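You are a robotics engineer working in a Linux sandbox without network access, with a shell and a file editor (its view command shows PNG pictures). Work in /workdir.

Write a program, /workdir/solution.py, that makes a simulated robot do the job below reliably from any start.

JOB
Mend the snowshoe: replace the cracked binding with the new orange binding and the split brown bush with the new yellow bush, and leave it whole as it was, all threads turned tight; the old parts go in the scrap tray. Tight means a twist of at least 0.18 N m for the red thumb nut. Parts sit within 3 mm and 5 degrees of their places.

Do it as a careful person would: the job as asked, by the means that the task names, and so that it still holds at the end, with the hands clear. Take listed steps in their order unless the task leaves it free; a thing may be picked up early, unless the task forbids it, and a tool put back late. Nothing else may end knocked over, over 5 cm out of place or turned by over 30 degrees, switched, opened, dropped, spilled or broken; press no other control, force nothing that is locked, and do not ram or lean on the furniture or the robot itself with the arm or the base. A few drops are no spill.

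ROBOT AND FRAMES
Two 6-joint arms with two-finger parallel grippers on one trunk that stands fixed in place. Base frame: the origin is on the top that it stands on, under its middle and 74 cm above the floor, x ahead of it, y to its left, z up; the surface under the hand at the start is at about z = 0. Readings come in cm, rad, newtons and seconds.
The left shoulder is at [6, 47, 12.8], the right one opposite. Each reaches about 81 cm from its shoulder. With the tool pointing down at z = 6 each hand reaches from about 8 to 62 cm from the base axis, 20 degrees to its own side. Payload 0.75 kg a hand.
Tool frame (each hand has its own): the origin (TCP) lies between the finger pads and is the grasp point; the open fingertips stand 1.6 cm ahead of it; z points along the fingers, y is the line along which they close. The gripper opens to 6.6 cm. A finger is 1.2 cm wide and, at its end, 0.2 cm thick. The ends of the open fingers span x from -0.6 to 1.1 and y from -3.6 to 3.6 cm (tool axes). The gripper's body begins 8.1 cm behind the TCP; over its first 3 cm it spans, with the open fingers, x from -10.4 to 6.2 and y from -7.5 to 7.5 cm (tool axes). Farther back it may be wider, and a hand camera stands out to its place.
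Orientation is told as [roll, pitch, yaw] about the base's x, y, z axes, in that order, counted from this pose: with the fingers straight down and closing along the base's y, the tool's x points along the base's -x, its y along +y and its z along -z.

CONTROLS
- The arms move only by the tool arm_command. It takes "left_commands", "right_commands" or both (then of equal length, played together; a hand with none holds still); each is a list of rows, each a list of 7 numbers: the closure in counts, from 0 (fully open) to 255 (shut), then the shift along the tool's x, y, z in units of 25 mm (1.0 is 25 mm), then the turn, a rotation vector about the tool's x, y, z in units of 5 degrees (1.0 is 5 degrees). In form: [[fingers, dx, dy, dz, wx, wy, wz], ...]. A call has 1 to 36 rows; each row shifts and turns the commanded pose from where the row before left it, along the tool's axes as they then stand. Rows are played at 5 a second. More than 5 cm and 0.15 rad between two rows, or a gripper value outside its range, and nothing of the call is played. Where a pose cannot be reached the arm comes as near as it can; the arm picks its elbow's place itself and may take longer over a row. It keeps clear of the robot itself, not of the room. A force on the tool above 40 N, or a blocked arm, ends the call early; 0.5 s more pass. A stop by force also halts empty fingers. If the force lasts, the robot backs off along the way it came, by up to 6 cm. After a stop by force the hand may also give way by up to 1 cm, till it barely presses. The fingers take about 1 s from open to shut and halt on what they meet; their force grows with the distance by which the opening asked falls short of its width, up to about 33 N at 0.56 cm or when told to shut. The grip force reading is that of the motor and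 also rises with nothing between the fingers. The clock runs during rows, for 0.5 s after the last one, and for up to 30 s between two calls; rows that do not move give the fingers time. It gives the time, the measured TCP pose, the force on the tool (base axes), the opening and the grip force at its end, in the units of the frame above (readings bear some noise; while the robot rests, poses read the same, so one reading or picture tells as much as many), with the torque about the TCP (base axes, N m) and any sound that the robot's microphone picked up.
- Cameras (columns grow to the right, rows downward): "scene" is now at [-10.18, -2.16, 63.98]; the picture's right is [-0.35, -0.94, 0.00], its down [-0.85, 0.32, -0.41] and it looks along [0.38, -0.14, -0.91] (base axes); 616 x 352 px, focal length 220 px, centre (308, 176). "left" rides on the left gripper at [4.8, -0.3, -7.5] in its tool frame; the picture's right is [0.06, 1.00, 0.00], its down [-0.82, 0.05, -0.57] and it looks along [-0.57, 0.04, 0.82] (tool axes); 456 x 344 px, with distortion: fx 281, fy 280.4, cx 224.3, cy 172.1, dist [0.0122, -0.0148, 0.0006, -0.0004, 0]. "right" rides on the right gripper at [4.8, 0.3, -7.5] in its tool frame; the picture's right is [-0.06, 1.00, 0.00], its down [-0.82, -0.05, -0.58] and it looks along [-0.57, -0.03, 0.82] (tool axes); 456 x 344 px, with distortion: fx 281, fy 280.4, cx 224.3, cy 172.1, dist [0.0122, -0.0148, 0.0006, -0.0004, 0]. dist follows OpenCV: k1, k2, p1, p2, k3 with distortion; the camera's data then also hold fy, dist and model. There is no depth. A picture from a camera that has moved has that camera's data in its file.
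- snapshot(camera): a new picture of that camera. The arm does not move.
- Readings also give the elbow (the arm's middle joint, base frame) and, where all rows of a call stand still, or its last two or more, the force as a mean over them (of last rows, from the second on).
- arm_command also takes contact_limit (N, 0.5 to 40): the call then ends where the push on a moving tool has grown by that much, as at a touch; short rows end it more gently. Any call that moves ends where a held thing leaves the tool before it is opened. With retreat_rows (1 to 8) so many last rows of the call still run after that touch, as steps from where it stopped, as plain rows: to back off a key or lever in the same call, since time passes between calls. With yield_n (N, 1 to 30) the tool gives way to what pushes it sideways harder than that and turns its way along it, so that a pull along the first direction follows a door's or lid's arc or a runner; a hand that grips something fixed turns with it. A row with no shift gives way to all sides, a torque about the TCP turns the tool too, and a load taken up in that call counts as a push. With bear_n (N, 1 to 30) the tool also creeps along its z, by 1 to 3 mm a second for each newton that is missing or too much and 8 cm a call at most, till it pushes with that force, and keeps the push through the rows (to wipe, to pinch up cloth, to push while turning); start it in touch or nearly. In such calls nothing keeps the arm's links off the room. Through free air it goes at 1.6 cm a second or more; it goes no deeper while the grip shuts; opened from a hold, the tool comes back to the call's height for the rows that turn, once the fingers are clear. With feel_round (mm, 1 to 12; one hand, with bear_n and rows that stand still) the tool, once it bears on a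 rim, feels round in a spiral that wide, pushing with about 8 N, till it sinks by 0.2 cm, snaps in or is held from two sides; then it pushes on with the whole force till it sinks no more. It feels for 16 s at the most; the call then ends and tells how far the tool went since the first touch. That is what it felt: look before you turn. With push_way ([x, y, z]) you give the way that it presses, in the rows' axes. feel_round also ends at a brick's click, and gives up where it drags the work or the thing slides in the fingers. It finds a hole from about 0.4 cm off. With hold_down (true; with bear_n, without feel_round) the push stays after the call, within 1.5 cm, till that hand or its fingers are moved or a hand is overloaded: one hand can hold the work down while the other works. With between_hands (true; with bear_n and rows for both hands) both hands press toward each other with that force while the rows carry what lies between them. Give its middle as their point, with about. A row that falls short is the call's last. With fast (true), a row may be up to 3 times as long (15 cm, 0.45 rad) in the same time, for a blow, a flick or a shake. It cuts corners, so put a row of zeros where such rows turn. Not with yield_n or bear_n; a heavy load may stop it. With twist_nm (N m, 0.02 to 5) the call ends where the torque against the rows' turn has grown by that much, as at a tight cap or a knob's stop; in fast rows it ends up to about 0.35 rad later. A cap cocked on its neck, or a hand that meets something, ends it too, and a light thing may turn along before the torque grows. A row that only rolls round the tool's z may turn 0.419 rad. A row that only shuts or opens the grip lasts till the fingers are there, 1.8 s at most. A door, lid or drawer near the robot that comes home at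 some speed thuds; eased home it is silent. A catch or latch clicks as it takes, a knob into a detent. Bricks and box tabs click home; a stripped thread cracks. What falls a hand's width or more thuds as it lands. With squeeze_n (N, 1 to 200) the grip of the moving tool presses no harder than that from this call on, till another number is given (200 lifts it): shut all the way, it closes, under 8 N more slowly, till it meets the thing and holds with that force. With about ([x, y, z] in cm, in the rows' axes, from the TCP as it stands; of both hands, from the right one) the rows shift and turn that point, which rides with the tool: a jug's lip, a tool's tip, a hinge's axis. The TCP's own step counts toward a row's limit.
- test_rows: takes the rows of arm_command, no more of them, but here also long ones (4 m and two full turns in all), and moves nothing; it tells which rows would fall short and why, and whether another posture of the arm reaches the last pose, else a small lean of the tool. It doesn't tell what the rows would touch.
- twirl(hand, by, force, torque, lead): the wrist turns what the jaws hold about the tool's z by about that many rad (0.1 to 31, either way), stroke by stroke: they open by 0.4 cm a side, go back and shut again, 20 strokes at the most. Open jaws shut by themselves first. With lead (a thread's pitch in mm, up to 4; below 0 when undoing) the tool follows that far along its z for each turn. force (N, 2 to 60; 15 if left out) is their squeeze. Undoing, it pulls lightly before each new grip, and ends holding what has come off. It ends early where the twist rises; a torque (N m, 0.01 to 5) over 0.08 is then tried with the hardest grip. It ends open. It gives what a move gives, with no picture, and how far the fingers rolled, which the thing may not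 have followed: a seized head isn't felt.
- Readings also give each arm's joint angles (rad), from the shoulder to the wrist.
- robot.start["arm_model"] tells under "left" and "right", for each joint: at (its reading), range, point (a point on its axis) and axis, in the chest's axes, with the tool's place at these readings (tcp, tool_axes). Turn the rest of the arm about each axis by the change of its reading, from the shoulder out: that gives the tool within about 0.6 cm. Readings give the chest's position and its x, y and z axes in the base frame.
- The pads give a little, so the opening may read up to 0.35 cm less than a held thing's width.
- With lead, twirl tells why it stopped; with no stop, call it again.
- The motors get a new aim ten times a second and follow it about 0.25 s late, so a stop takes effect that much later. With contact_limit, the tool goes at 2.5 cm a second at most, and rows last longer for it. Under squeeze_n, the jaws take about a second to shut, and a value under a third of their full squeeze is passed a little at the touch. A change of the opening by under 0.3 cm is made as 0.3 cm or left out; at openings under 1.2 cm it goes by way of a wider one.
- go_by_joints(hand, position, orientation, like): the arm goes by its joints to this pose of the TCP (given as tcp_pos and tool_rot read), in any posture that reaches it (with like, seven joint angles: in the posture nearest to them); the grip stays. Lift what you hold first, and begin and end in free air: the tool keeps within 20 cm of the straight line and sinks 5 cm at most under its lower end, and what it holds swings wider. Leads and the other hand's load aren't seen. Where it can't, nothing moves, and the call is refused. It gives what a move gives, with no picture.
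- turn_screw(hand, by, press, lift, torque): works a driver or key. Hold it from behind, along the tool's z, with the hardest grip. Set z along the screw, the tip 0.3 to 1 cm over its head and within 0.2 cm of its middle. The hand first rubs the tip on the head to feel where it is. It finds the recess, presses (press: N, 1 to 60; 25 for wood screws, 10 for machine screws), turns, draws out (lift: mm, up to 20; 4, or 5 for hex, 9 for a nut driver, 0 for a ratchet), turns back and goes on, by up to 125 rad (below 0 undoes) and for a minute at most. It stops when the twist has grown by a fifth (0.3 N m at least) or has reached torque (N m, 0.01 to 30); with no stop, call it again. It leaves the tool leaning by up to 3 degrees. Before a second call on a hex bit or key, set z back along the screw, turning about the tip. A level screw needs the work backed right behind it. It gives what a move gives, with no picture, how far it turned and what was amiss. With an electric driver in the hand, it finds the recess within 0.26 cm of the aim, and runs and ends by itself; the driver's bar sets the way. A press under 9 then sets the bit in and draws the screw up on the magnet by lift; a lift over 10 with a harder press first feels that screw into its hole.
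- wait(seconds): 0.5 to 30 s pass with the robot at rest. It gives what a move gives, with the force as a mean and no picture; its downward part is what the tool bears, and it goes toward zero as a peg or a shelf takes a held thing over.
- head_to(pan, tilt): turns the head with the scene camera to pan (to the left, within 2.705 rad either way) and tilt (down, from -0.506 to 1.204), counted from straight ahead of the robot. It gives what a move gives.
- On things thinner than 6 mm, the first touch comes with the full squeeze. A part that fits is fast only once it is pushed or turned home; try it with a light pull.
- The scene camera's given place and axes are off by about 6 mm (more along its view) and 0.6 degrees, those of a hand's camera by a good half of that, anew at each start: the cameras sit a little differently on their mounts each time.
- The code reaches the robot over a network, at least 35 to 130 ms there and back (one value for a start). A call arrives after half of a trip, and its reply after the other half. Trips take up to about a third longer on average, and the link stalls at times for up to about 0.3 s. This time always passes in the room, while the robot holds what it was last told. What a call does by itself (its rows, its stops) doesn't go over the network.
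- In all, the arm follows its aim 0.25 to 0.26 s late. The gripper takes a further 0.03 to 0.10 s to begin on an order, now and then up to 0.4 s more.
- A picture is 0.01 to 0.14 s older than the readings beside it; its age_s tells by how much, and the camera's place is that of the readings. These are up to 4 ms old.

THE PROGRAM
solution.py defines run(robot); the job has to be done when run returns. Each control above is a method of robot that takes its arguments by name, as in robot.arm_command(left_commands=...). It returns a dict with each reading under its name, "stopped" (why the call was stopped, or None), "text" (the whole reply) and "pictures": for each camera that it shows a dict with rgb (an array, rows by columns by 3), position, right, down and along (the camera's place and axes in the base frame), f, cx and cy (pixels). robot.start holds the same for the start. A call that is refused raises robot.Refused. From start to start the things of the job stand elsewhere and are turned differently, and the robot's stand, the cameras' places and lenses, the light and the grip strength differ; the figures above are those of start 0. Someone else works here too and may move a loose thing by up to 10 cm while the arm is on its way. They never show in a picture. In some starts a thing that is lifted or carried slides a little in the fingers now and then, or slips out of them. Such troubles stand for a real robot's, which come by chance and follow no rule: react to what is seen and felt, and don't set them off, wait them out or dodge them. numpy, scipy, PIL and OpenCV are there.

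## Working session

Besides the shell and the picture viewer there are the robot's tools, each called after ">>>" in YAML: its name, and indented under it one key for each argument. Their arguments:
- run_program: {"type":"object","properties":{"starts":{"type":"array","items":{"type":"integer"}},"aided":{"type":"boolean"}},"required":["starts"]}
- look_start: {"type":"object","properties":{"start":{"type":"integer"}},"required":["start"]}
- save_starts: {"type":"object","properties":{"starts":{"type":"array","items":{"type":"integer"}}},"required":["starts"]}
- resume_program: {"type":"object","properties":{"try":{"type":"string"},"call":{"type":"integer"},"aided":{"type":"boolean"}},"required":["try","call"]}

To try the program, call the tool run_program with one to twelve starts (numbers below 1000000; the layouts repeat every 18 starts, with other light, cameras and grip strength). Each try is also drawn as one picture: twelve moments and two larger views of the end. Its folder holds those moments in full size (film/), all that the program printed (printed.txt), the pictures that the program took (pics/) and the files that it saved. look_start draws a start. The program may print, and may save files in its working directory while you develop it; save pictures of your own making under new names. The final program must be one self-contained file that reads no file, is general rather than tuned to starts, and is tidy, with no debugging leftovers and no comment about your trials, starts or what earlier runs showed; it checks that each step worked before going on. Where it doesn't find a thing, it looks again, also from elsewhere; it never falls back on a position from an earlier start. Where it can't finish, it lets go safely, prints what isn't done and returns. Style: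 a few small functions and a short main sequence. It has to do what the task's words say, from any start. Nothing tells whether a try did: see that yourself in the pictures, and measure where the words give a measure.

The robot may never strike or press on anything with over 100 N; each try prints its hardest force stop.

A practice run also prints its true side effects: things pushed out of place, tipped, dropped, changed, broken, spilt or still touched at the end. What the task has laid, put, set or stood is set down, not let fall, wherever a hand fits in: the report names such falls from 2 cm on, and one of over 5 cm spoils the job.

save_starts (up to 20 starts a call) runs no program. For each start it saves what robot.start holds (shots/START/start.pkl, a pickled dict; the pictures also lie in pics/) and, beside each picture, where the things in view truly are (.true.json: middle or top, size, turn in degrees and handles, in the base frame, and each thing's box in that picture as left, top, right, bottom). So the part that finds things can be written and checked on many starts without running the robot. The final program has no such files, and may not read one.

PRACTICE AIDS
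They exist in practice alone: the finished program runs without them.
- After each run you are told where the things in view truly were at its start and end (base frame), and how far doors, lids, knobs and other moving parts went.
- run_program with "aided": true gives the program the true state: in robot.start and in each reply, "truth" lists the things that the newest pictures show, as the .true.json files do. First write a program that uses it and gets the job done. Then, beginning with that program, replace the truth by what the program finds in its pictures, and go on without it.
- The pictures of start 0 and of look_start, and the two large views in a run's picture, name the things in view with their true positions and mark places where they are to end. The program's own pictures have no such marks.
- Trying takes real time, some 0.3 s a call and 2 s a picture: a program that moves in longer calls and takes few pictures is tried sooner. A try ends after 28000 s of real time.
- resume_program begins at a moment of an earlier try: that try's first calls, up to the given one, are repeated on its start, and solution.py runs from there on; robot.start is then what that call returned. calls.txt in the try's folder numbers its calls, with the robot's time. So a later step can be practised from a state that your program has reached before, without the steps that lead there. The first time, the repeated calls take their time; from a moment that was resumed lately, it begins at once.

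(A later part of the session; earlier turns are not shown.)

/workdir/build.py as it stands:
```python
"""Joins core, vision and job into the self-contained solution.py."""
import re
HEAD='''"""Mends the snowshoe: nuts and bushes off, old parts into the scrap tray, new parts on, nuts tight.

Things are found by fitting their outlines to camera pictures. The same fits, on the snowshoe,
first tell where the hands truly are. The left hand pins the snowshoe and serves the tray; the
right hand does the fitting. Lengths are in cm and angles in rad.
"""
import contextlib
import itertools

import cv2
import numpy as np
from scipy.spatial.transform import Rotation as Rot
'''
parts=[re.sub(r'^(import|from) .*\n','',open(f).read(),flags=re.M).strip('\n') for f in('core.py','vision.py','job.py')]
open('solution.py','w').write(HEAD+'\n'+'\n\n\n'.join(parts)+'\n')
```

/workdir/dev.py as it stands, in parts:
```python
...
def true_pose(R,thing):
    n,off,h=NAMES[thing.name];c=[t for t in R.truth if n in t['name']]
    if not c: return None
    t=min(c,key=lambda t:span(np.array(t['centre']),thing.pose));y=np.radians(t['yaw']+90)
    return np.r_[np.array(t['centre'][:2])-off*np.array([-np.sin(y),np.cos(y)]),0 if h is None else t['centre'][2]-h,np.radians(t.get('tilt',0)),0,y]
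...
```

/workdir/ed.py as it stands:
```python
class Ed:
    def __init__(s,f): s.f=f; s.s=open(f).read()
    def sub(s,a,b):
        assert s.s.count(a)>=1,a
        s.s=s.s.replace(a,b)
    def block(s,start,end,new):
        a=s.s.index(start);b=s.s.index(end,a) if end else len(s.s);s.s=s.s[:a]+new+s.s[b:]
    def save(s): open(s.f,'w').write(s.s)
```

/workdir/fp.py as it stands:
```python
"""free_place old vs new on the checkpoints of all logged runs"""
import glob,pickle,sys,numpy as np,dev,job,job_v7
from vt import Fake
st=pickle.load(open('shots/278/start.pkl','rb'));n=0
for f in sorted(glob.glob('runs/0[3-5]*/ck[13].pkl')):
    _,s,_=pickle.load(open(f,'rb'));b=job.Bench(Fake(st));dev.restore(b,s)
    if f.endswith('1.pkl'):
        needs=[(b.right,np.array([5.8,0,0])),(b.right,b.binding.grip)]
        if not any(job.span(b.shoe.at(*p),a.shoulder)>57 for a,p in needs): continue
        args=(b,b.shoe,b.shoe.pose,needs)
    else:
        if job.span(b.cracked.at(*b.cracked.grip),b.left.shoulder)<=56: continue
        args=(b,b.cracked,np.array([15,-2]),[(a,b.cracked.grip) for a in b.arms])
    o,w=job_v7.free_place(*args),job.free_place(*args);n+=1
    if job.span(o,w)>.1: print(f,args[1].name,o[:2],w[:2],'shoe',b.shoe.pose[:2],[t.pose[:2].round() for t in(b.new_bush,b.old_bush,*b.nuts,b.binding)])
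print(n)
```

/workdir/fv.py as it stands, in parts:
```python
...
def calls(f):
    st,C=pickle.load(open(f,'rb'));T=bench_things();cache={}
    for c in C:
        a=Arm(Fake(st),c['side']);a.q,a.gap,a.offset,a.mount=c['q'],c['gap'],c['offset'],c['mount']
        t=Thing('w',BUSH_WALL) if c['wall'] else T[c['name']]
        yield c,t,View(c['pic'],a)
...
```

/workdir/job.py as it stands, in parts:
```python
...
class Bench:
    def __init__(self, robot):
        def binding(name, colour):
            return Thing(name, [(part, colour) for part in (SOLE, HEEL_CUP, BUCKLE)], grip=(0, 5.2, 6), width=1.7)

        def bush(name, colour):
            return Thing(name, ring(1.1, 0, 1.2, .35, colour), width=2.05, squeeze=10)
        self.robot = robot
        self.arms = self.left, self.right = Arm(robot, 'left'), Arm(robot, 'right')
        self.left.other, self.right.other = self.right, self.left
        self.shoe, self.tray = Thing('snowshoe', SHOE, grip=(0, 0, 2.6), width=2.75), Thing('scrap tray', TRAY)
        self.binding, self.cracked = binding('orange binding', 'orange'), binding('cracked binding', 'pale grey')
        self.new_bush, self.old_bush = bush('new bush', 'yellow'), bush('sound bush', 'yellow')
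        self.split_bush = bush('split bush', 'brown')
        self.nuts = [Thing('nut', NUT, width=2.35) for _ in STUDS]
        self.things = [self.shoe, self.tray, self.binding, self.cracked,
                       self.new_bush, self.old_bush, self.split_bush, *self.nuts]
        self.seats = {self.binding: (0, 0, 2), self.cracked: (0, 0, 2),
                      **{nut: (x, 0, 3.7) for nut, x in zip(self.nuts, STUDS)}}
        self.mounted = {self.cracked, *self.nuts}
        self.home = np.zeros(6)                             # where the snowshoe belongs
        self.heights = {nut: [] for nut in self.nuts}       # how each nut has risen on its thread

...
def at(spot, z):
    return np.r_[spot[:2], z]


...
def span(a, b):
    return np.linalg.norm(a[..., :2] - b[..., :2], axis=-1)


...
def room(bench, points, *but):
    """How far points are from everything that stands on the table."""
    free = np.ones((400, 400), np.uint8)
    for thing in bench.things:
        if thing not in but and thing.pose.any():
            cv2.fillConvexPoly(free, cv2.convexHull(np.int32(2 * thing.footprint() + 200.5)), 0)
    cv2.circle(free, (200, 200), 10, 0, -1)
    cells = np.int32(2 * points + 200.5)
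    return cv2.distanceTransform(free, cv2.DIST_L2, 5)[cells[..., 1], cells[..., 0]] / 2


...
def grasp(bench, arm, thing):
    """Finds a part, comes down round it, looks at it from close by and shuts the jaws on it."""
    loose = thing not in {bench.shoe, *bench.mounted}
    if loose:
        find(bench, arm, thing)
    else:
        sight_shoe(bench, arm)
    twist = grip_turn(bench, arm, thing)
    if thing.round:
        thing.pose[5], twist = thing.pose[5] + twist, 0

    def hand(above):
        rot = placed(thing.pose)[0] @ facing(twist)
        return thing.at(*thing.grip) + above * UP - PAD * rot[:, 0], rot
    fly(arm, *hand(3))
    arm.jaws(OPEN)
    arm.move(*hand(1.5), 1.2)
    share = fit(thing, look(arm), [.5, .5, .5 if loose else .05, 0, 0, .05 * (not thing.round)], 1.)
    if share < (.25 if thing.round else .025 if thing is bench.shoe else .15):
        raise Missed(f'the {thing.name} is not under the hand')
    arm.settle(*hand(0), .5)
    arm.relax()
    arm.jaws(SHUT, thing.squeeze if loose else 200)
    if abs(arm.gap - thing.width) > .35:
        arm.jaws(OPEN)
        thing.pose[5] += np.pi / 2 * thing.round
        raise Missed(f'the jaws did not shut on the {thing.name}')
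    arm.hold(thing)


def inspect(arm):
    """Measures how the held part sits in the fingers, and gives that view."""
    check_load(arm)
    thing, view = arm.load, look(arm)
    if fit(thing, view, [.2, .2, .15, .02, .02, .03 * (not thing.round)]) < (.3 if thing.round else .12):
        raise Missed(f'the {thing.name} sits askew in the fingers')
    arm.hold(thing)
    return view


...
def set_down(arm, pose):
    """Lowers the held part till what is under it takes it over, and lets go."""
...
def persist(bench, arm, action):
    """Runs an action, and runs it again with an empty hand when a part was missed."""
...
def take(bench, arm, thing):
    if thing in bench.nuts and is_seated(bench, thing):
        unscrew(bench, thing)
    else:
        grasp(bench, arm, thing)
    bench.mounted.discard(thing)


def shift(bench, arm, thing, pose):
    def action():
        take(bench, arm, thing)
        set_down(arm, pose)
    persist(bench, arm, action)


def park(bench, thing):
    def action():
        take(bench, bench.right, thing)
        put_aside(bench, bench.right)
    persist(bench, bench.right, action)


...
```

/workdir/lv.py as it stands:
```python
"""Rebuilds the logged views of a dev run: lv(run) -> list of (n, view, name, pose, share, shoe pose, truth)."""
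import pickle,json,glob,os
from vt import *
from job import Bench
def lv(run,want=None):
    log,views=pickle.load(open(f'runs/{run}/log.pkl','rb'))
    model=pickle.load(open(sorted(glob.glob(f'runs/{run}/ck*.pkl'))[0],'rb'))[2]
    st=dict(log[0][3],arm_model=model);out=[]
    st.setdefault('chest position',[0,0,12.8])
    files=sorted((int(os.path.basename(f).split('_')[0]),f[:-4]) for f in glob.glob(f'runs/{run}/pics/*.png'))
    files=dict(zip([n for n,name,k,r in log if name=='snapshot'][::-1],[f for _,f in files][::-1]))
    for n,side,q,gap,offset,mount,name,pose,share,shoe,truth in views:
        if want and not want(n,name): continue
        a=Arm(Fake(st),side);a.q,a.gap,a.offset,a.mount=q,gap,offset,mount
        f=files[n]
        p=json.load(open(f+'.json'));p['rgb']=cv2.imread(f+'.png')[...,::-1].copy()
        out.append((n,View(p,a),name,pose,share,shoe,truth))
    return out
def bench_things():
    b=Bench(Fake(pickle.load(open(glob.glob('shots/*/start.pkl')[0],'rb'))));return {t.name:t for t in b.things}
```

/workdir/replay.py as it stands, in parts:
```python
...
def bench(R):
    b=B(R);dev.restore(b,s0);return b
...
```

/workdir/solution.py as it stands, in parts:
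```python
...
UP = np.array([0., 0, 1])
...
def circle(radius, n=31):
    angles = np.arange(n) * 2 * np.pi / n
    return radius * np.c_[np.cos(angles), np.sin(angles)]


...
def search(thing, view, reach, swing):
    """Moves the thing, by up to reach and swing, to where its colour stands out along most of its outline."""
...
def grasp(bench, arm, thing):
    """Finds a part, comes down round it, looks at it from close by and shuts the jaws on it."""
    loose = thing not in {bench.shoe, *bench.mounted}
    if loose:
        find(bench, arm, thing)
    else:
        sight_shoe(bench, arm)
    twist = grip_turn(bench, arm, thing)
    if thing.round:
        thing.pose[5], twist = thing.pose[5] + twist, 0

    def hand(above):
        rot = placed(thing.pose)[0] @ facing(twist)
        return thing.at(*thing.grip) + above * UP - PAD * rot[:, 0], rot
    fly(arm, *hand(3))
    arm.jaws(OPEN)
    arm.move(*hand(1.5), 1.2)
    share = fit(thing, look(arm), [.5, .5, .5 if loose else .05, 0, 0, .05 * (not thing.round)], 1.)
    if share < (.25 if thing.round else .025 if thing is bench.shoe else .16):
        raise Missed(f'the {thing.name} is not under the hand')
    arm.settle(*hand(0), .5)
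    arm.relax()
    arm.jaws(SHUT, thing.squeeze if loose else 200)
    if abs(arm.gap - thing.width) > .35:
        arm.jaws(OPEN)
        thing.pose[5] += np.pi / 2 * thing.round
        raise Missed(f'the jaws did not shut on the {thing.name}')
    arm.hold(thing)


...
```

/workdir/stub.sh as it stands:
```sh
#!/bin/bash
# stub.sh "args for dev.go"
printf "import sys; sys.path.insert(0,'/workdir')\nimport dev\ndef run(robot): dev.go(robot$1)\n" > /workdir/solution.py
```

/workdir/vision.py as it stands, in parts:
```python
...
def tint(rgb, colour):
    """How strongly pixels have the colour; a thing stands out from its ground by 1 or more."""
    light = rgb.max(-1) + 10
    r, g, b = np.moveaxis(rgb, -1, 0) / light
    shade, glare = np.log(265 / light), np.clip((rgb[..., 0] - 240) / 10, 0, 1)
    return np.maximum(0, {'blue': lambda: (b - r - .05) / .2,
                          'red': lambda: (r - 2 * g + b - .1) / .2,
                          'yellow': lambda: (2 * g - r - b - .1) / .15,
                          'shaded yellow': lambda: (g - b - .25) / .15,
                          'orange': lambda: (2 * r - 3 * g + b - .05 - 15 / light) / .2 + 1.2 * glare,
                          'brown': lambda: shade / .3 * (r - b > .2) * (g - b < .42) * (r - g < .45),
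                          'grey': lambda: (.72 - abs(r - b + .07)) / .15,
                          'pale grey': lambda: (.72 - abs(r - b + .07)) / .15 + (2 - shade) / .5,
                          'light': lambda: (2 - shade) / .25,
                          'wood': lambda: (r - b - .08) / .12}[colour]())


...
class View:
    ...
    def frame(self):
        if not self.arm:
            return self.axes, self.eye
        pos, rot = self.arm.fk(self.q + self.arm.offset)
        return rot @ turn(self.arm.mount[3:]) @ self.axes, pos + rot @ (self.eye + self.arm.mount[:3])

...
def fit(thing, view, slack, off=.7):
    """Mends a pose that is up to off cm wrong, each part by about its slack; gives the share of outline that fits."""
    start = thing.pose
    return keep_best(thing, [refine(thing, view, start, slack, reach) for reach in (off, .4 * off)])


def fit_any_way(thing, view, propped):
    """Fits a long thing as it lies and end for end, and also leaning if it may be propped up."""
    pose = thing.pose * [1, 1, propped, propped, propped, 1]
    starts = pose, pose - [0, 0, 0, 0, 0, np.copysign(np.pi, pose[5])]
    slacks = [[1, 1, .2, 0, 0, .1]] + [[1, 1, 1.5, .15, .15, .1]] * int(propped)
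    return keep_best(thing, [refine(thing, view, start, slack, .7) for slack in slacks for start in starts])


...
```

View /workdir/tmp.png

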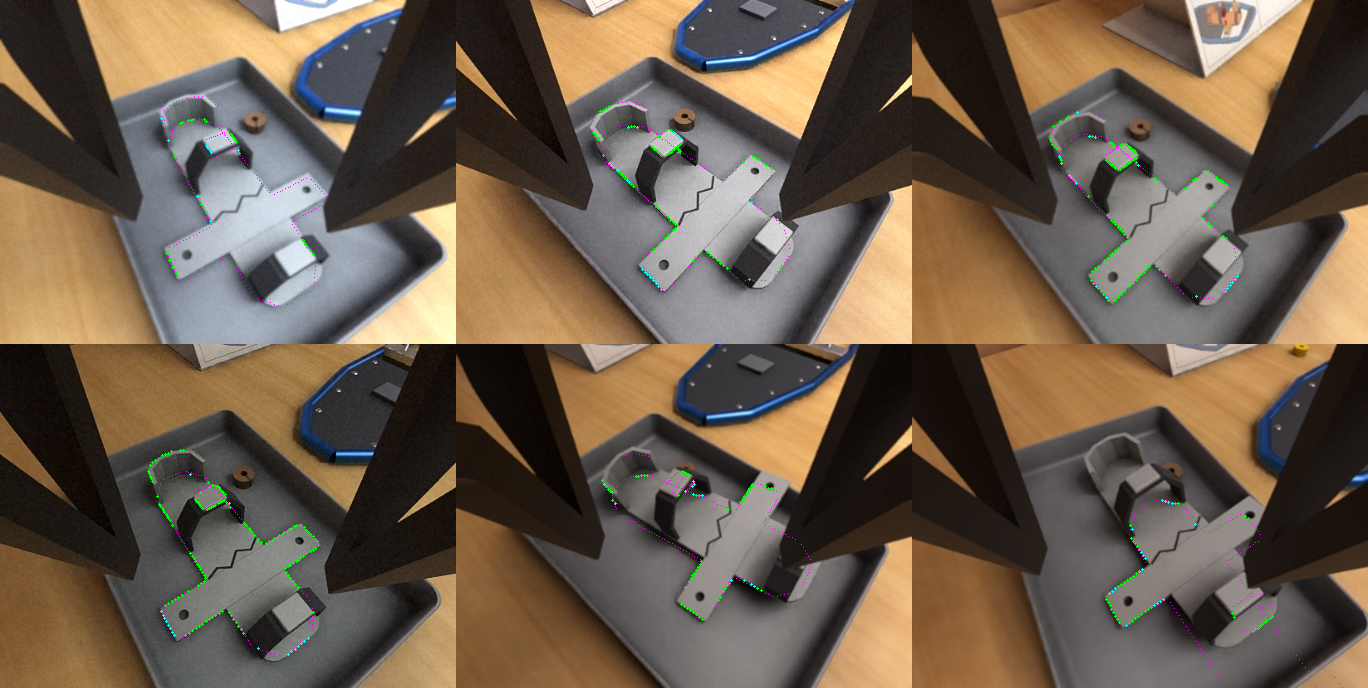

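```bash
cd /workdir && python3 - <<'EOF'
from lv import *
v=lv('056_start286',lambda n,name:n==347)[0][1];ax,eye=v.frame()
for u in((215,5),(190,55),(105,80)):
    d=ax@[(455-u[0]-224.3)/281,(343-u[1]-172.1)/281,1];p=eye+d*(0-eye[2])/d[2];print(p,np.linalg.norm((p-v.arm.shoulder)[:2]))
EOF
cat > fv4.py <<'EOF'
from fv import *
def one(f):
    out=[];rng=np.random.default_rng(0)
    for c,t,v in calls(f):
        if c['who']!='inspect' or c['name']!='orange binding': continue
        t.pose=c['end'];g=np.array([t.at(x,0,0) for x in(-5.8,5.8)])
        for k in(.5,1,2,4,8):
            for _ in range(6):
                t.pose=c['end']+k*rng.normal(size=6)*[.1,.1,.1,.01,.01,.01];s=fit(t,v,c['slack'],c['off'])
                out.append((k,s,np.linalg.norm(np.array([t.at(x,0,0) for x in(-5.8,5.8)])[:,:2]-g[:,:2],axis=1).max(),c['share']))
    return out
with Pool(2) as p: O=np.array(sum(p.map(one,sorted(glob.glob('fits/057*.pkl'))),[]))
for lo in(0,1):
  for k in(.5,1,2,4,8):
    X=O[(O[:,0]==k)&((O[:,3]<.18)==lo)];print('cropped' if lo else 'usual',k,len(X),'hole err mm p50/p90',np.round(10*np.percentile(X[:,2],[50,90]),1),'share of those >3mm off',np.round(np.percentile(np.r_[X[X[:,2]>.3,1],0],[25,50,90]),2))
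EOF
OMP_NUM_THREADS=1 python3 fv4.py
```

```text
[  7.48 -36.19   0.  ] 10.909414515328551
[ 14.84 -42.21   0.  ] 10.055794554164013
[ 14.97 -49.74   0.  ] 9.37800322788063
usual 0.5 96 hole err mm p50/p90 [0.  0.3] share of those >3mm off [0. 0. 0.]
usual 1 96 hole err mm p50/p90 [0.1 0.5] share of those >3mm off [0.11 0.23 0.23]
usual 2 96 hole err mm p50/p90 [0.1 1.4] share of those >3mm off [0.14 0.23 0.25]
usual 4 96 hole err mm p50/p90 [3.5 8.5] share of those >3mm off [0.04 0.09 0.2 ]
usual 8 96 hole err mm p50/p90 [ 8.9 16.5] share of those >3mm off [0.05 0.08 0.2 ]
cropped 0.5 42 hole err mm p50/p90 [0.1 1.5] share of those >3mm off [0. 0. 0.]
cropped 1 42 hole err mm p50/p90 [0.3 1.7] share of those >3mm off [0.05 0.1  0.1 ]
cropped 2 42 hole err mm p50/p90 [1.2 3.8] share of those >3mm off [0.1  0.1  0.12]
cropped 4 42 hole err mm p50/p90 [3.3 8.7] share of those >3mm off [0.04 0.06 0.09]
cropped 8 42 hole err mm p50/p90 [10.7 18.5] share of those >3mm off [0.03 0.04 0.08]
```

```bash
cd /workdir && python3 - <<'EOF'
from ed import Ed
e=Ed('job.py')
e.sub("(.3 if thing.round else .12)","(.3 if thing.round else .07)")
e.sub('''    cv2.circle(free, (200, 200), 10, 0, -1)
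''','''    for foot, radius in [(0 * UP, 5), *((arm.shoulder, 12) for arm in bench.arms)]:
        cv2.fillConvexPoly(free, np.int32(2 * (foot[:2] + circle(radius)) + 200.5), 0)
''')
e.sub('''everything that stands on the table."""''','''everything that stands on the table, the robot included."""''')
e.block('def shift(','def park','''def shift(bench, arm, thing, pose):
    """Carries a part to a place. One that slips out right over that place is left there."""
    def action():
        take(bench, arm, thing)
        try:
            set_down(arm, pose)
        except Missed:
            if arm.load or span(thing.pose, pose) > 1.5:
                raise
    persist(bench, arm, action)


''')
e.save()
EOF
python3 fp.py; python3 build.py && cp solution.py solution_058.py; ./stub.sh ",last=5,inject='bind'"
```

```text
runs/034_start218/ck3.pkl cracked binding [15. -5.] [15.  -5.5] shoe [ 36.55 -19.81] [array([ 22., -25.]), array([ 26., -36.]), array([ 22., -31.]), array([ 15., -27.]), array([ 28., -61.])]
runs/037_start206/ck3.pkl cracked binding [14.  -2.5] [14.5  0. ] shoe [ 32.77 -14.4 ] [array([ 15., -14.]), array([ 21., -30.]), array([ 18., -24.]), array([ 11., -24.]), array([ 30., -50.])]
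runs/037_start218/ck3.pkl cracked binding [15. -5.] [15.  -5.5] shoe [ 36.81 -19.68] [array([ 22., -25.]), array([ 26., -36.]), array([ 22., -31.]), array([ 15., -27.]), array([ 28., -61.])]
runs/041_start236/ck3.pkl cracked binding [15. -5.] [15.  -5.5] shoe [ 36.65 -19.81] [array([ 22., -25.]), array([ 26., -36.]), array([ 22., -31.]), array([ 15., -27.]), array([ 28., -61.])]
runs/041_start242/ck3.pkl cracked binding [14.  -2.5] [14.5  0. ] shoe [ 32.44 -14.73] [array([ 15., -15.]), array([ 21., -30.]), array([ 18., -25.]), array([ 12., -24.]), array([ 30., -51.])]
runs/056_start290/ck3.pkl cracked binding [15. -5.] [15.  -5.5] shoe [ 36.7  -19.93] [array([ 22., -25.]), array([ 26., -36.]), array([ 22., -31.]), array([ 15., -27.]), array([ 28., -61.])]
runs/057_start296/ck3.pkl cracked binding [14. -2.] [14.5  1. ] shoe [ 32.3  -14.43] [array([ 15., -14.]), array([ 21., -30.]), array([ 18., -24.]), array([ 11., -22.]), array([ 30., -51.])]
87
```

>>> run_program:
  starts: [286,303,304,305]
  aided: true

```text
start 286: the program ran to its end; ended at 621 s after 339 calls; force stops 0; side effects: snowshoe is still touched; picture: runs/058_start286/film.png
truly, at the start (base frame, cm): orange binding middle [34.2, -46.2, 2.7], turned 66.0 degrees; yellow bush middle [42.8, -14.5, 3.1], turned -90.0 degrees; new yellow bush middle [19.2, -35.4, 0.6], turned 154.0 degrees; red thumb nut middle [42.8, -14.5, 4.4], turned -90.0 degrees; red thumb nut middle [31.2, -14.5, 4.4], turned -90.0 degrees; cracked binding middle [37.0, -11.0, 4.7], turned -90.0 degrees; scrap tray top [24.5, 26.0, 0.4], turned -89.0 degrees; blue snowshoe middle [37.0, -9.9, 2.5], turned -90.0 degrees; scrap tray middle [24.5, 26.0, 1.8], turned -89.0 degrees; snowshoe leaflet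 middle [65.9, -7.6, 13.3], turned -87.0 degrees
truly, at the end (base frame, cm): orange binding middle [37.1, -11.1, 4.7], turned -90.0 degrees; yellow bush middle [16.0, -24.4, 0.6], turned -91.0 degrees; new yellow bush middle [19.2, -35.4, 0.6], turned 154.0 degrees; red thumb nut middle [24.0, -30.5, 0.8], turned -166.0 degrees; red thumb nut middle [22.1, -24.3, 0.8], turned 179.0 degrees; cracked binding middle [23.9, 22.2, 4.7], turned -163.0 degrees; split brown bush middle [30.4, 20.0, 1.0], turned -165.0 degrees; scrap tray top [24.5, 26.0, 0.4], turned -89.0 degrees; blue snowshoe middle [37.1, -10.0, 2.5], turned -90.0 degrees; scrap tray middle [24.5, 26.0, 1.8], turned -89.0 degrees; snowshoe leaflet middle [65.9, -7.6, 13.3], turned -87.0 degrees
Trying again: the orange binding slipped out.
done 339 620.6 0@0 1@39 2@191 3@258 4@289

start 303: the program ran to its end; ended at 672 s after 362 calls; force stops 0; side effects: snowshoe is still touched; picture: runs/058_start303/film.png
truly, at the start (base frame, cm): orange binding middle [35.1, -42.3, 2.7], turned 159.0 degrees; yellow bush middle [42.8, -9.5, 3.1], turned -90.0 degrees; new yellow bush middle [14.5, -18.9, 0.6], turned -56.0 degrees; red thumb nut middle [42.8, -9.5, 4.4], turned -90.0 degrees; red thumb nut middle [31.2, -9.5, 4.4], turned -90.0 degrees; cracked binding middle [37.0, -6.0, 4.7], turned -90.0 degrees; split brown bush middle [31.2, -9.5, 3.1], turned -90.0 degrees; scrap tray top [31.6, 29.8, 0.4], turned -90.0 degrees; blue snowshoe middle [37.0, -4.9, 2.5], turned -90.0 degrees; scrap tray middle [31.6, 29.8, 1.8], turned -90.0 degrees; snowshoe leaflet middle [60.9, -10.6, 13.3], turned -90.0 degrees
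truly, at the end (base frame, cm): orange binding middle [37.3, -6.4, 4.7], turned -90.0 degrees; yellow bush middle [22.4, -13.5, 0.6], turned -86.0 degrees; new yellow bush middle [14.5, -18.9, 0.6], turned -56.0 degrees; red thumb nut middle [22.2, -26.1, 0.8], turned 179.0 degrees; red thumb nut middle [22.1, -19.5, 0.8], turned 176.0 degrees; cracked binding middle [35.1, 29.7, 3.1], turned 179.0 degrees; split brown bush middle [37.9, 23.8, 1.0], turned 157.0 degrees; scrap tray top [32.7, 29.7, 0.4], turned -89.0 degrees; blue snowshoe middle [37.4, -5.2, 2.5], turned -90.0 degrees; scrap tray middle [32.7, 29.7, 1.8], turned -89.0 degrees; snowshoe leaflet middle [60.9, -10.6, 13.3], turned -90.0 degrees
Trying again: the cracked binding slipped out.
Trying again: the orange binding slipped out.
done 362 671.8 0@0 1@39 2@191 3@256 4@312

start 304: the program ran to its end; ended at 660 s after 353 calls; force stops 0; side effects: snowshoe is still touched; picture: runs/058_start304/film.png
truly, at the start (base frame, cm): orange binding middle [34.2, -46.2, 2.7], turned 66.0 degrees; new yellow bush middle [19.2, -35.4, 0.6], turned 154.0 degrees; red thumb nut middle [42.8, -14.5, 4.4], turned -90.0 degrees; red thumb nut middle [31.2, -14.5, 4.4], turned -90.0 degrees; cracked binding middle [37.0, -11.0, 4.7], turned -90.0 degrees; split brown bush middle [31.2, -14.5, 3.1], turned -90.0 degrees; scrap tray top [24.5, 26.0, 0.4], turned -89.0 degrees; blue snowshoe middle [37.0, -9.9, 2.5], turned -90.0 degrees; scrap tray middle [24.5, 26.0, 1.8], turned -89.0 degrees
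truly, at the end (base frame, cm): orange binding middle [37.6, -11.3, 4.7], turned -88.0 degrees; yellow bush middle [16.5, -26.7, 0.6], turned -88.0 degrees; new yellow bush middle [19.2, -35.4, 0.6], turned 154.0 degrees; red thumb nut middle [24.1, -30.6, 0.8], turned -173.0 degrees; red thumb nut middle [22.2, -24.3, 0.8], turned -178.0 degrees; cracked binding middle [24.5, 26.2, 3.1], turned 180.0 degrees; split brown bush middle [30.2, 20.0, 1.0], turned -180.0 degrees; scrap tray top [24.5, 26.0, 0.4], turned -89.0 degrees; blue snowshoe middle [37.5, -10.2, 2.5], turned -88.0 degrees; scrap tray middle [24.5, 26.0, 1.8], turned -89.0 degrees; snowshoe leaflet middle [66.1, -7.6, 13.3], turned -87.0 degrees
Trying again: the orange binding slipped out.
Trying again: the orange binding was only reached at a slant.
done 353 659.7 0@0 1@39 2@190 3@253 4@283

start 305: the program ran to its end; ended at 675 s after 373 calls; force stops 0; side effects: snowshoe is still touched; picture: runs/058_start305/film.png
truly, at the start (base frame, cm): orange binding middle [44.9, -52.5, 2.7], turned -83.0 degrees; new yellow bush middle [10.8, -19.3, 0.6], turned -137.0 degrees; red thumb nut middle [37.8, -19.5, 4.4], turned -90.0 degrees; red thumb nut middle [26.2, -19.5, 4.4], turned -90.0 degrees; cracked binding middle [32.0, -16.0, 4.7], turned -90.0 degrees; scrap tray top [35.6, 24.4, 0.4], turned -81.0 degrees; scrap tray middle [35.6, 24.4, 1.8], turned -81.0 degrees; blue snowshoe middle [32.0, -14.9, 2.5], turned -90.0 degrees
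truly, at the end (base frame, cm): orange binding middle [32.0, -16.3, 4.7], turned -90.0 degrees; yellow bush middle [12.1, -25.5, 0.6], turned -89.0 degrees; new yellow bush middle [10.8, -19.3, 0.6], turned -137.0 degrees; red thumb nut middle [17.6, -21.3, 0.8], turned -178.0 degrees; red thumb nut middle [18.1, -27.9, 0.8], turned -179.0 degrees; cracked binding middle [35.6, 24.5, 3.1], turned -171.0 degrees; split brown bush middle [42.1, 19.4, 1.0], turned -171.0 degrees; scrap tray top [35.6, 24.4, 0.4], turned -81.0 degrees; blue snowshoe middle [32.0, -15.2, 2.5], turned -90.0 degrees; scrap tray middle [35.6, 24.4, 1.8], turned -81.0 degrees; snowshoe leaflet middle [59.5, -11.3, 13.3], turned -77.0 degrees
Trying again: the orange binding slipped out.
Trying again: the orange binding was only reached at a slant.
done 373 675.2 0@0 1@39 2@204 3@270 4@302
```

```bash
cd /workdir && cp solution_054.py solution.py; python3 - <<'EOF'
from ed import Ed
e=Ed('job.py')
e.block('def shift(','def park','''def shift(bench, arm, thing, pose):
    def action():
        take(bench, arm, thing)
        set_down(arm, pose)
    persist(bench, arm, action)


''')
e.save()
EOF
cat > fv5.py <<'EOF'
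from fv import *
from dev import true_pose,span
import sys
class R:pass
T0=vision.tint
def variant(cap,wg,ws):
    def tint(rgb,colour):
        if colour!='pale grey': return T0(rgb,colour)
        light=rgb.max(-1)+10;r,g,b=np.moveaxis(rgb,-1,0)/light
        return np.maximum(0,np.minimum(cap,.72-abs(r-b+.07))/wg+(2-np.log(265/light))/ws)
    return tint
VS=eval(sys.argv[1])
def one(run):
    far=[];near=[];t=bench_things()['cracked binding'];seen=set();prev=None
    for n,v,name,pose,share,shoe,truth in lv(run,lambda n,name:name=='cracked binding'):
        R.truth=truth;t.pose=pose;p=true_pose(R,t);before,prev=prev,pose
        if p is None: continue
        tray=[x for x in truth if 'tray' in x['name']];kind='tray' if tray and span(np.array(tray[0]['centre']),p)<11 else 'prop' if p[2]>.3 else 'flat'
        key=(v.arm.gap>6,v.arm.side,*p[:2].round())
        if key in seen: continue
        seen.add(key);rng=np.random.default_rng(n);res=[]
        if v.arm.gap>6:
            d=rng.uniform(-1,1,6)*[4,4,0,0,0,.3]
            for V in VS:
                vision.tint=variant(*V);t.pose=p*[1,1,0,0,0,1]+d;s=search(t,v,14,1);sh=fit_any_way(t,v,kind!='flat')
                c=[x for x in truth if 'cracked' in x['name']][0]['centre']
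                res.append((s,sh,np.linalg.norm(t.at(0,3.5,2.7)-c)<1.1 and np.cos(t.pose[5]-p[5])>.99 and abs(np.hypot(*t.pose[3:5])-p[3])<.06))
            far.append((kind,run,n,res))
        elif span(pose,p)<1.5 and share>.1:
            for V in VS:
                vision.tint=variant(*V);t.pose=pose.copy();sh=fit(t,v,[.5,.5,.5,0,0,.05],1);g=t.at(*t.grip);fs=[];rng=np.random.default_rng(n)
                for _ in range(3):
                    a,r=rng.uniform(0,7),rng.uniform(2,8);t.pose=pose+[r*np.cos(a),r*np.sin(a),0,0,0,0];fs.append(fit(t,v,[.5,.5,.5,0,0,.05],1)*(span(t.at(*t.grip),g)>1))
                t.pose=pose;res.append((sh,np.linalg.norm(t.at(*t.grip)-g),*fs))
            near.append((kind,run,n,res))
    return far,near
with Pool(2) as p: O=p.map(one,[d[5:] for d in sorted(glob.glob('runs/05[67]_*'))])
far,near=sum((o[0] for o in O),[]),sum((o[1] for o in O),[])
for i,V in enumerate(VS):
    print(V)
    for k in('flat','prop','tray'):
        F=np.array([o[3][i] for o in far if o[0]==k]);N=np.array([o[3][i] for o in near if o[0]==k])
        print('  ',k,f'far right {int(F[:,2].sum())}/{len(F)} search min {F[F[:,2]>0,0].min():.2f} share min {F[F[:,2]>0,1].min():.2f} wrong',[(o[1][2:3]+'/'+o[1][-3:],o[2],round(float(o[3][i][1]),2)) for o in far if o[0]==k and not o[3][i][2]],f'| close n={len(N)} min',np.sort(N[:,0])[:3],f'shift {N[:,1].max():.2f} false>.15 {(N[:,2:]>.15).mean():.2f} >.2 {(N[:,2:]>.2).mean():.2f}')
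EOF
time OMP_NUM_THREADS=1 python3 fv5.py "[(9,.15,.5),(.6,.15,.5),(.6,.15,.3),(.6,.15,.2),(.6,.1,.2)]"
```

```text
(9, 0.15, 0.5)
   flat far right 27/29 search min 0.57 share min 0.37 wrong [('6/285', 288, 0.55), ('7/303', 294, 0.55)] | close n=23 min [0.21 0.21 0.25] shift 0.01 false>.15 0.01 >.2 0.00
   prop far right 13/25 search min 0.48 share min 0.34 wrong [('6/278', 274, 0.5), ('6/278', 311, 0.42), ('6/285', 267, 0.57), ('6/285', 303, 0.58), ('6/287', 265, 0.18), ('6/288', 272, 0.17), ('6/290', 305, 0.13), ('6/292', 254, 0.24), ('6/293', 314, 0.21), ('7/296', 288, 0.57), ('7/297', 306, 0.33), ('7/303', 269, 0.15)] | close n=52 min [0.21 0.23 0.24] shift 0.27 false>.15 0.04 >.2 0.00
   tray far right 5/12 search min 0.51 share min 0.52 wrong [('6/286', 310, 0.21), ('6/289', 314, 0.4), ('6/295', 277, 0.34), ('7/299', 324, 0.26), ('7/300', 305, 0.15), ('7/303', 307, 0.24), ('7/304', 311, 0.25)] | close n=9 min [0.17 0.17 0.17] shift 0.14 false>.15 0.04 >.2 0.00
(0.6, 0.15, 0.5)
   flat far right 27/29 search min 0.57 share min 0.39 wrong [('6/285', 288, 0.56), ('7/303', 294, 0.54)] | close n=23 min [0.21 0.22 0.24] shift 0.05 false>.15 0.01 >.2 0.00
   prop far right 13/25 search min 0.48 share min 0.33 wrong [('6/278', 274, 0.53), ('6/278', 311, 0.43), ('6/285', 267, 0.55), ('6/285', 303, 0.57), ('6/287', 265, 0.21), ('6/288', 272, 0.18), ('6/290', 305, 0.24), ('6/292', 254, 0.22), ('6/293', 314, 0.23), ('7/296', 288, 0.55), ('7/297', 306, 0.33), ('7/303', 269, 0.13)] | close n=52 min [0.21 0.24 0.25] shift 0.33 false>.15 0.04 >.2 0.00
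   tray far right 8/12 search min 0.47 share min 0.47 wrong [('6/289', 314, 0.31), ('6/295', 277, 0.31), ('7/299', 324, 0.22), ('7/303', 307, 0.21)] | close n=9 min [0.17 0.17 0.19] shift 0.07 false>.15 0.04 >.2 0.00
(0.6, 0.15, 0.3)
   flat far right 27/29 search min 0.56 share min 0.39 wrong [('6/285', 288, 0.57), ('7/303', 294, 0.54)] | close n=23 min [0.24 0.24 0.28] shift 0.28 false>.15 0.01 >.2 0.00
   prop far right 14/25 search min 0.49 share min 0.36 wrong [('6/278', 274, 0.57), ('6/285', 267, 0.57), ('6/285', 303, 0.6), ('6/287', 265, 0.17), ('6/288', 272, 0.26), ('6/290', 305, 0.18), ('6/292', 254, 0.19), ('6/293', 314, 0.23), ('7/296', 288, 0.58), ('7/297', 306, 0.32), ('7/303', 269, 0.48)] | close n=52 min [0.21 0.24 0.28] shift 0.32 false>.15 0.03 >.2 0.00
   tray far right 7/12 search min 0.64 share min 0.54 wrong [('6/286', 310, 0.43), ('6/289', 314, 0.44), ('6/295', 277, 0.33), ('7/299', 324, 0.23), ('7/303', 307, 0.64)] | close n=9 min [0.21 0.21 0.22] shift 0.22 false>.15 0.07 >.2 0.00
(0.6, 0.15, 0.2)
   flat far right 24/29 search min 0.56 share min 0.39 wrong [('6/285', 288, 0.55), ('6/287', 291, 0.19), ('7/303', 294, 0.54), ('7/305', 303, 0.14), ('7/305', 312, 0.13)] | close n=23 min [0.24 0.25 0.28] shift 0.28 false>.15 0.01 >.2 0.00
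   prop far right 13/25 search min 0.48 share min 0.36 wrong [('6/278', 274, 0.57), ('6/285', 267, 0.56), ('6/285', 303, 0.45), ('6/287', 265, 0.19), ('6/288', 272, 0.31), ('6/290', 305, 0.19), ('6/292', 254, 0.25), ('6/293', 314, 0.17), ('7/296', 288, 0.56), ('7/296', 324, 0.14), ('7/297', 306, 0.24), ('7/303', 269, 0.18)] | close n=52 min [0.22 0.24 0.28] shift 0.32 false>.15 0.03 >.2 0.00
   tray far right 8/12 search min 0.67 share min 0.56 wrong [('6/286', 310, 0.43), ('6/295', 277, 0.36), ('7/299', 324, 0.26), ('7/303', 307, 0.68)] | close n=9 min [0.23 0.24 0.24] shift 0.22 false>.15 0.11 >.2 0.00
(0.6, 0.1, 0.2)
   flat far right 26/29 search min 0.56 share min 0.39 wrong [('6/285', 288, 0.56), ('7/303', 294, 0.55), ('7/305', 303, 0.18)] | close n=23 min [0.24 0.25 0.29] shift 0.28 false>.15 0.01 >.2 0.00
   prop far right 11/25 search min 0.54 share min 0.43 wrong [('6/278', 274, 0.57), ('6/285', 267, 0.57), ('6/285', 303, 0.6), ('6/287', 265, 0.17), ('6/288', 272, 0.16), ('6/290', 305, 0.19), ('6/292', 254, 0.24), ('6/293', 314, 0.17), ('7/296', 288, 0.58), ('7/296', 324, 0.14), ('7/297', 306, 0.21), ('7/301', 276, 0.36), ('7/301', 310, 0.19), ('7/303', 269, 0.19)] | close n=52 min [0.23 0.24 0.29] shift 0.32 false>.15 0.04 >.2 0.00
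   tray far right 8/12 search min 0.69 share min 0.56 wrong [('6/286', 310, 0.4), ('6/295', 277, 0.29), ('7/299', 324, 0.25), ('7/303', 307, 0.67)] | close n=9 min [0.23 0.23 0.24] shift 0.38 false>.15 0.11 >.2 0.00
real	1m22.392s
user	2m26.719s
sys	0m5.135s
```

```bash
cd /workdir && python3 - <<'EOF'
from ed import Ed
e=Ed('vision.py')
e.sub("'pale grey': lambda: (.72 - abs(r - b + .07)) / .15 + (2 - shade) / .5,","'pale grey': lambda: np.minimum(.72 - abs(r - b + .07), .6) / .15 + (2 - shade) / .3,")
e.save()
e=Ed('job.py')
e.sub("bench.shoe else .15)","bench.shoe else .16)")
e.save()
EOF
python3 build.py && cp solution.py solution_059.py; ./stub.sh ",last=5,inject='bind'"
```

```text
(no output)
```

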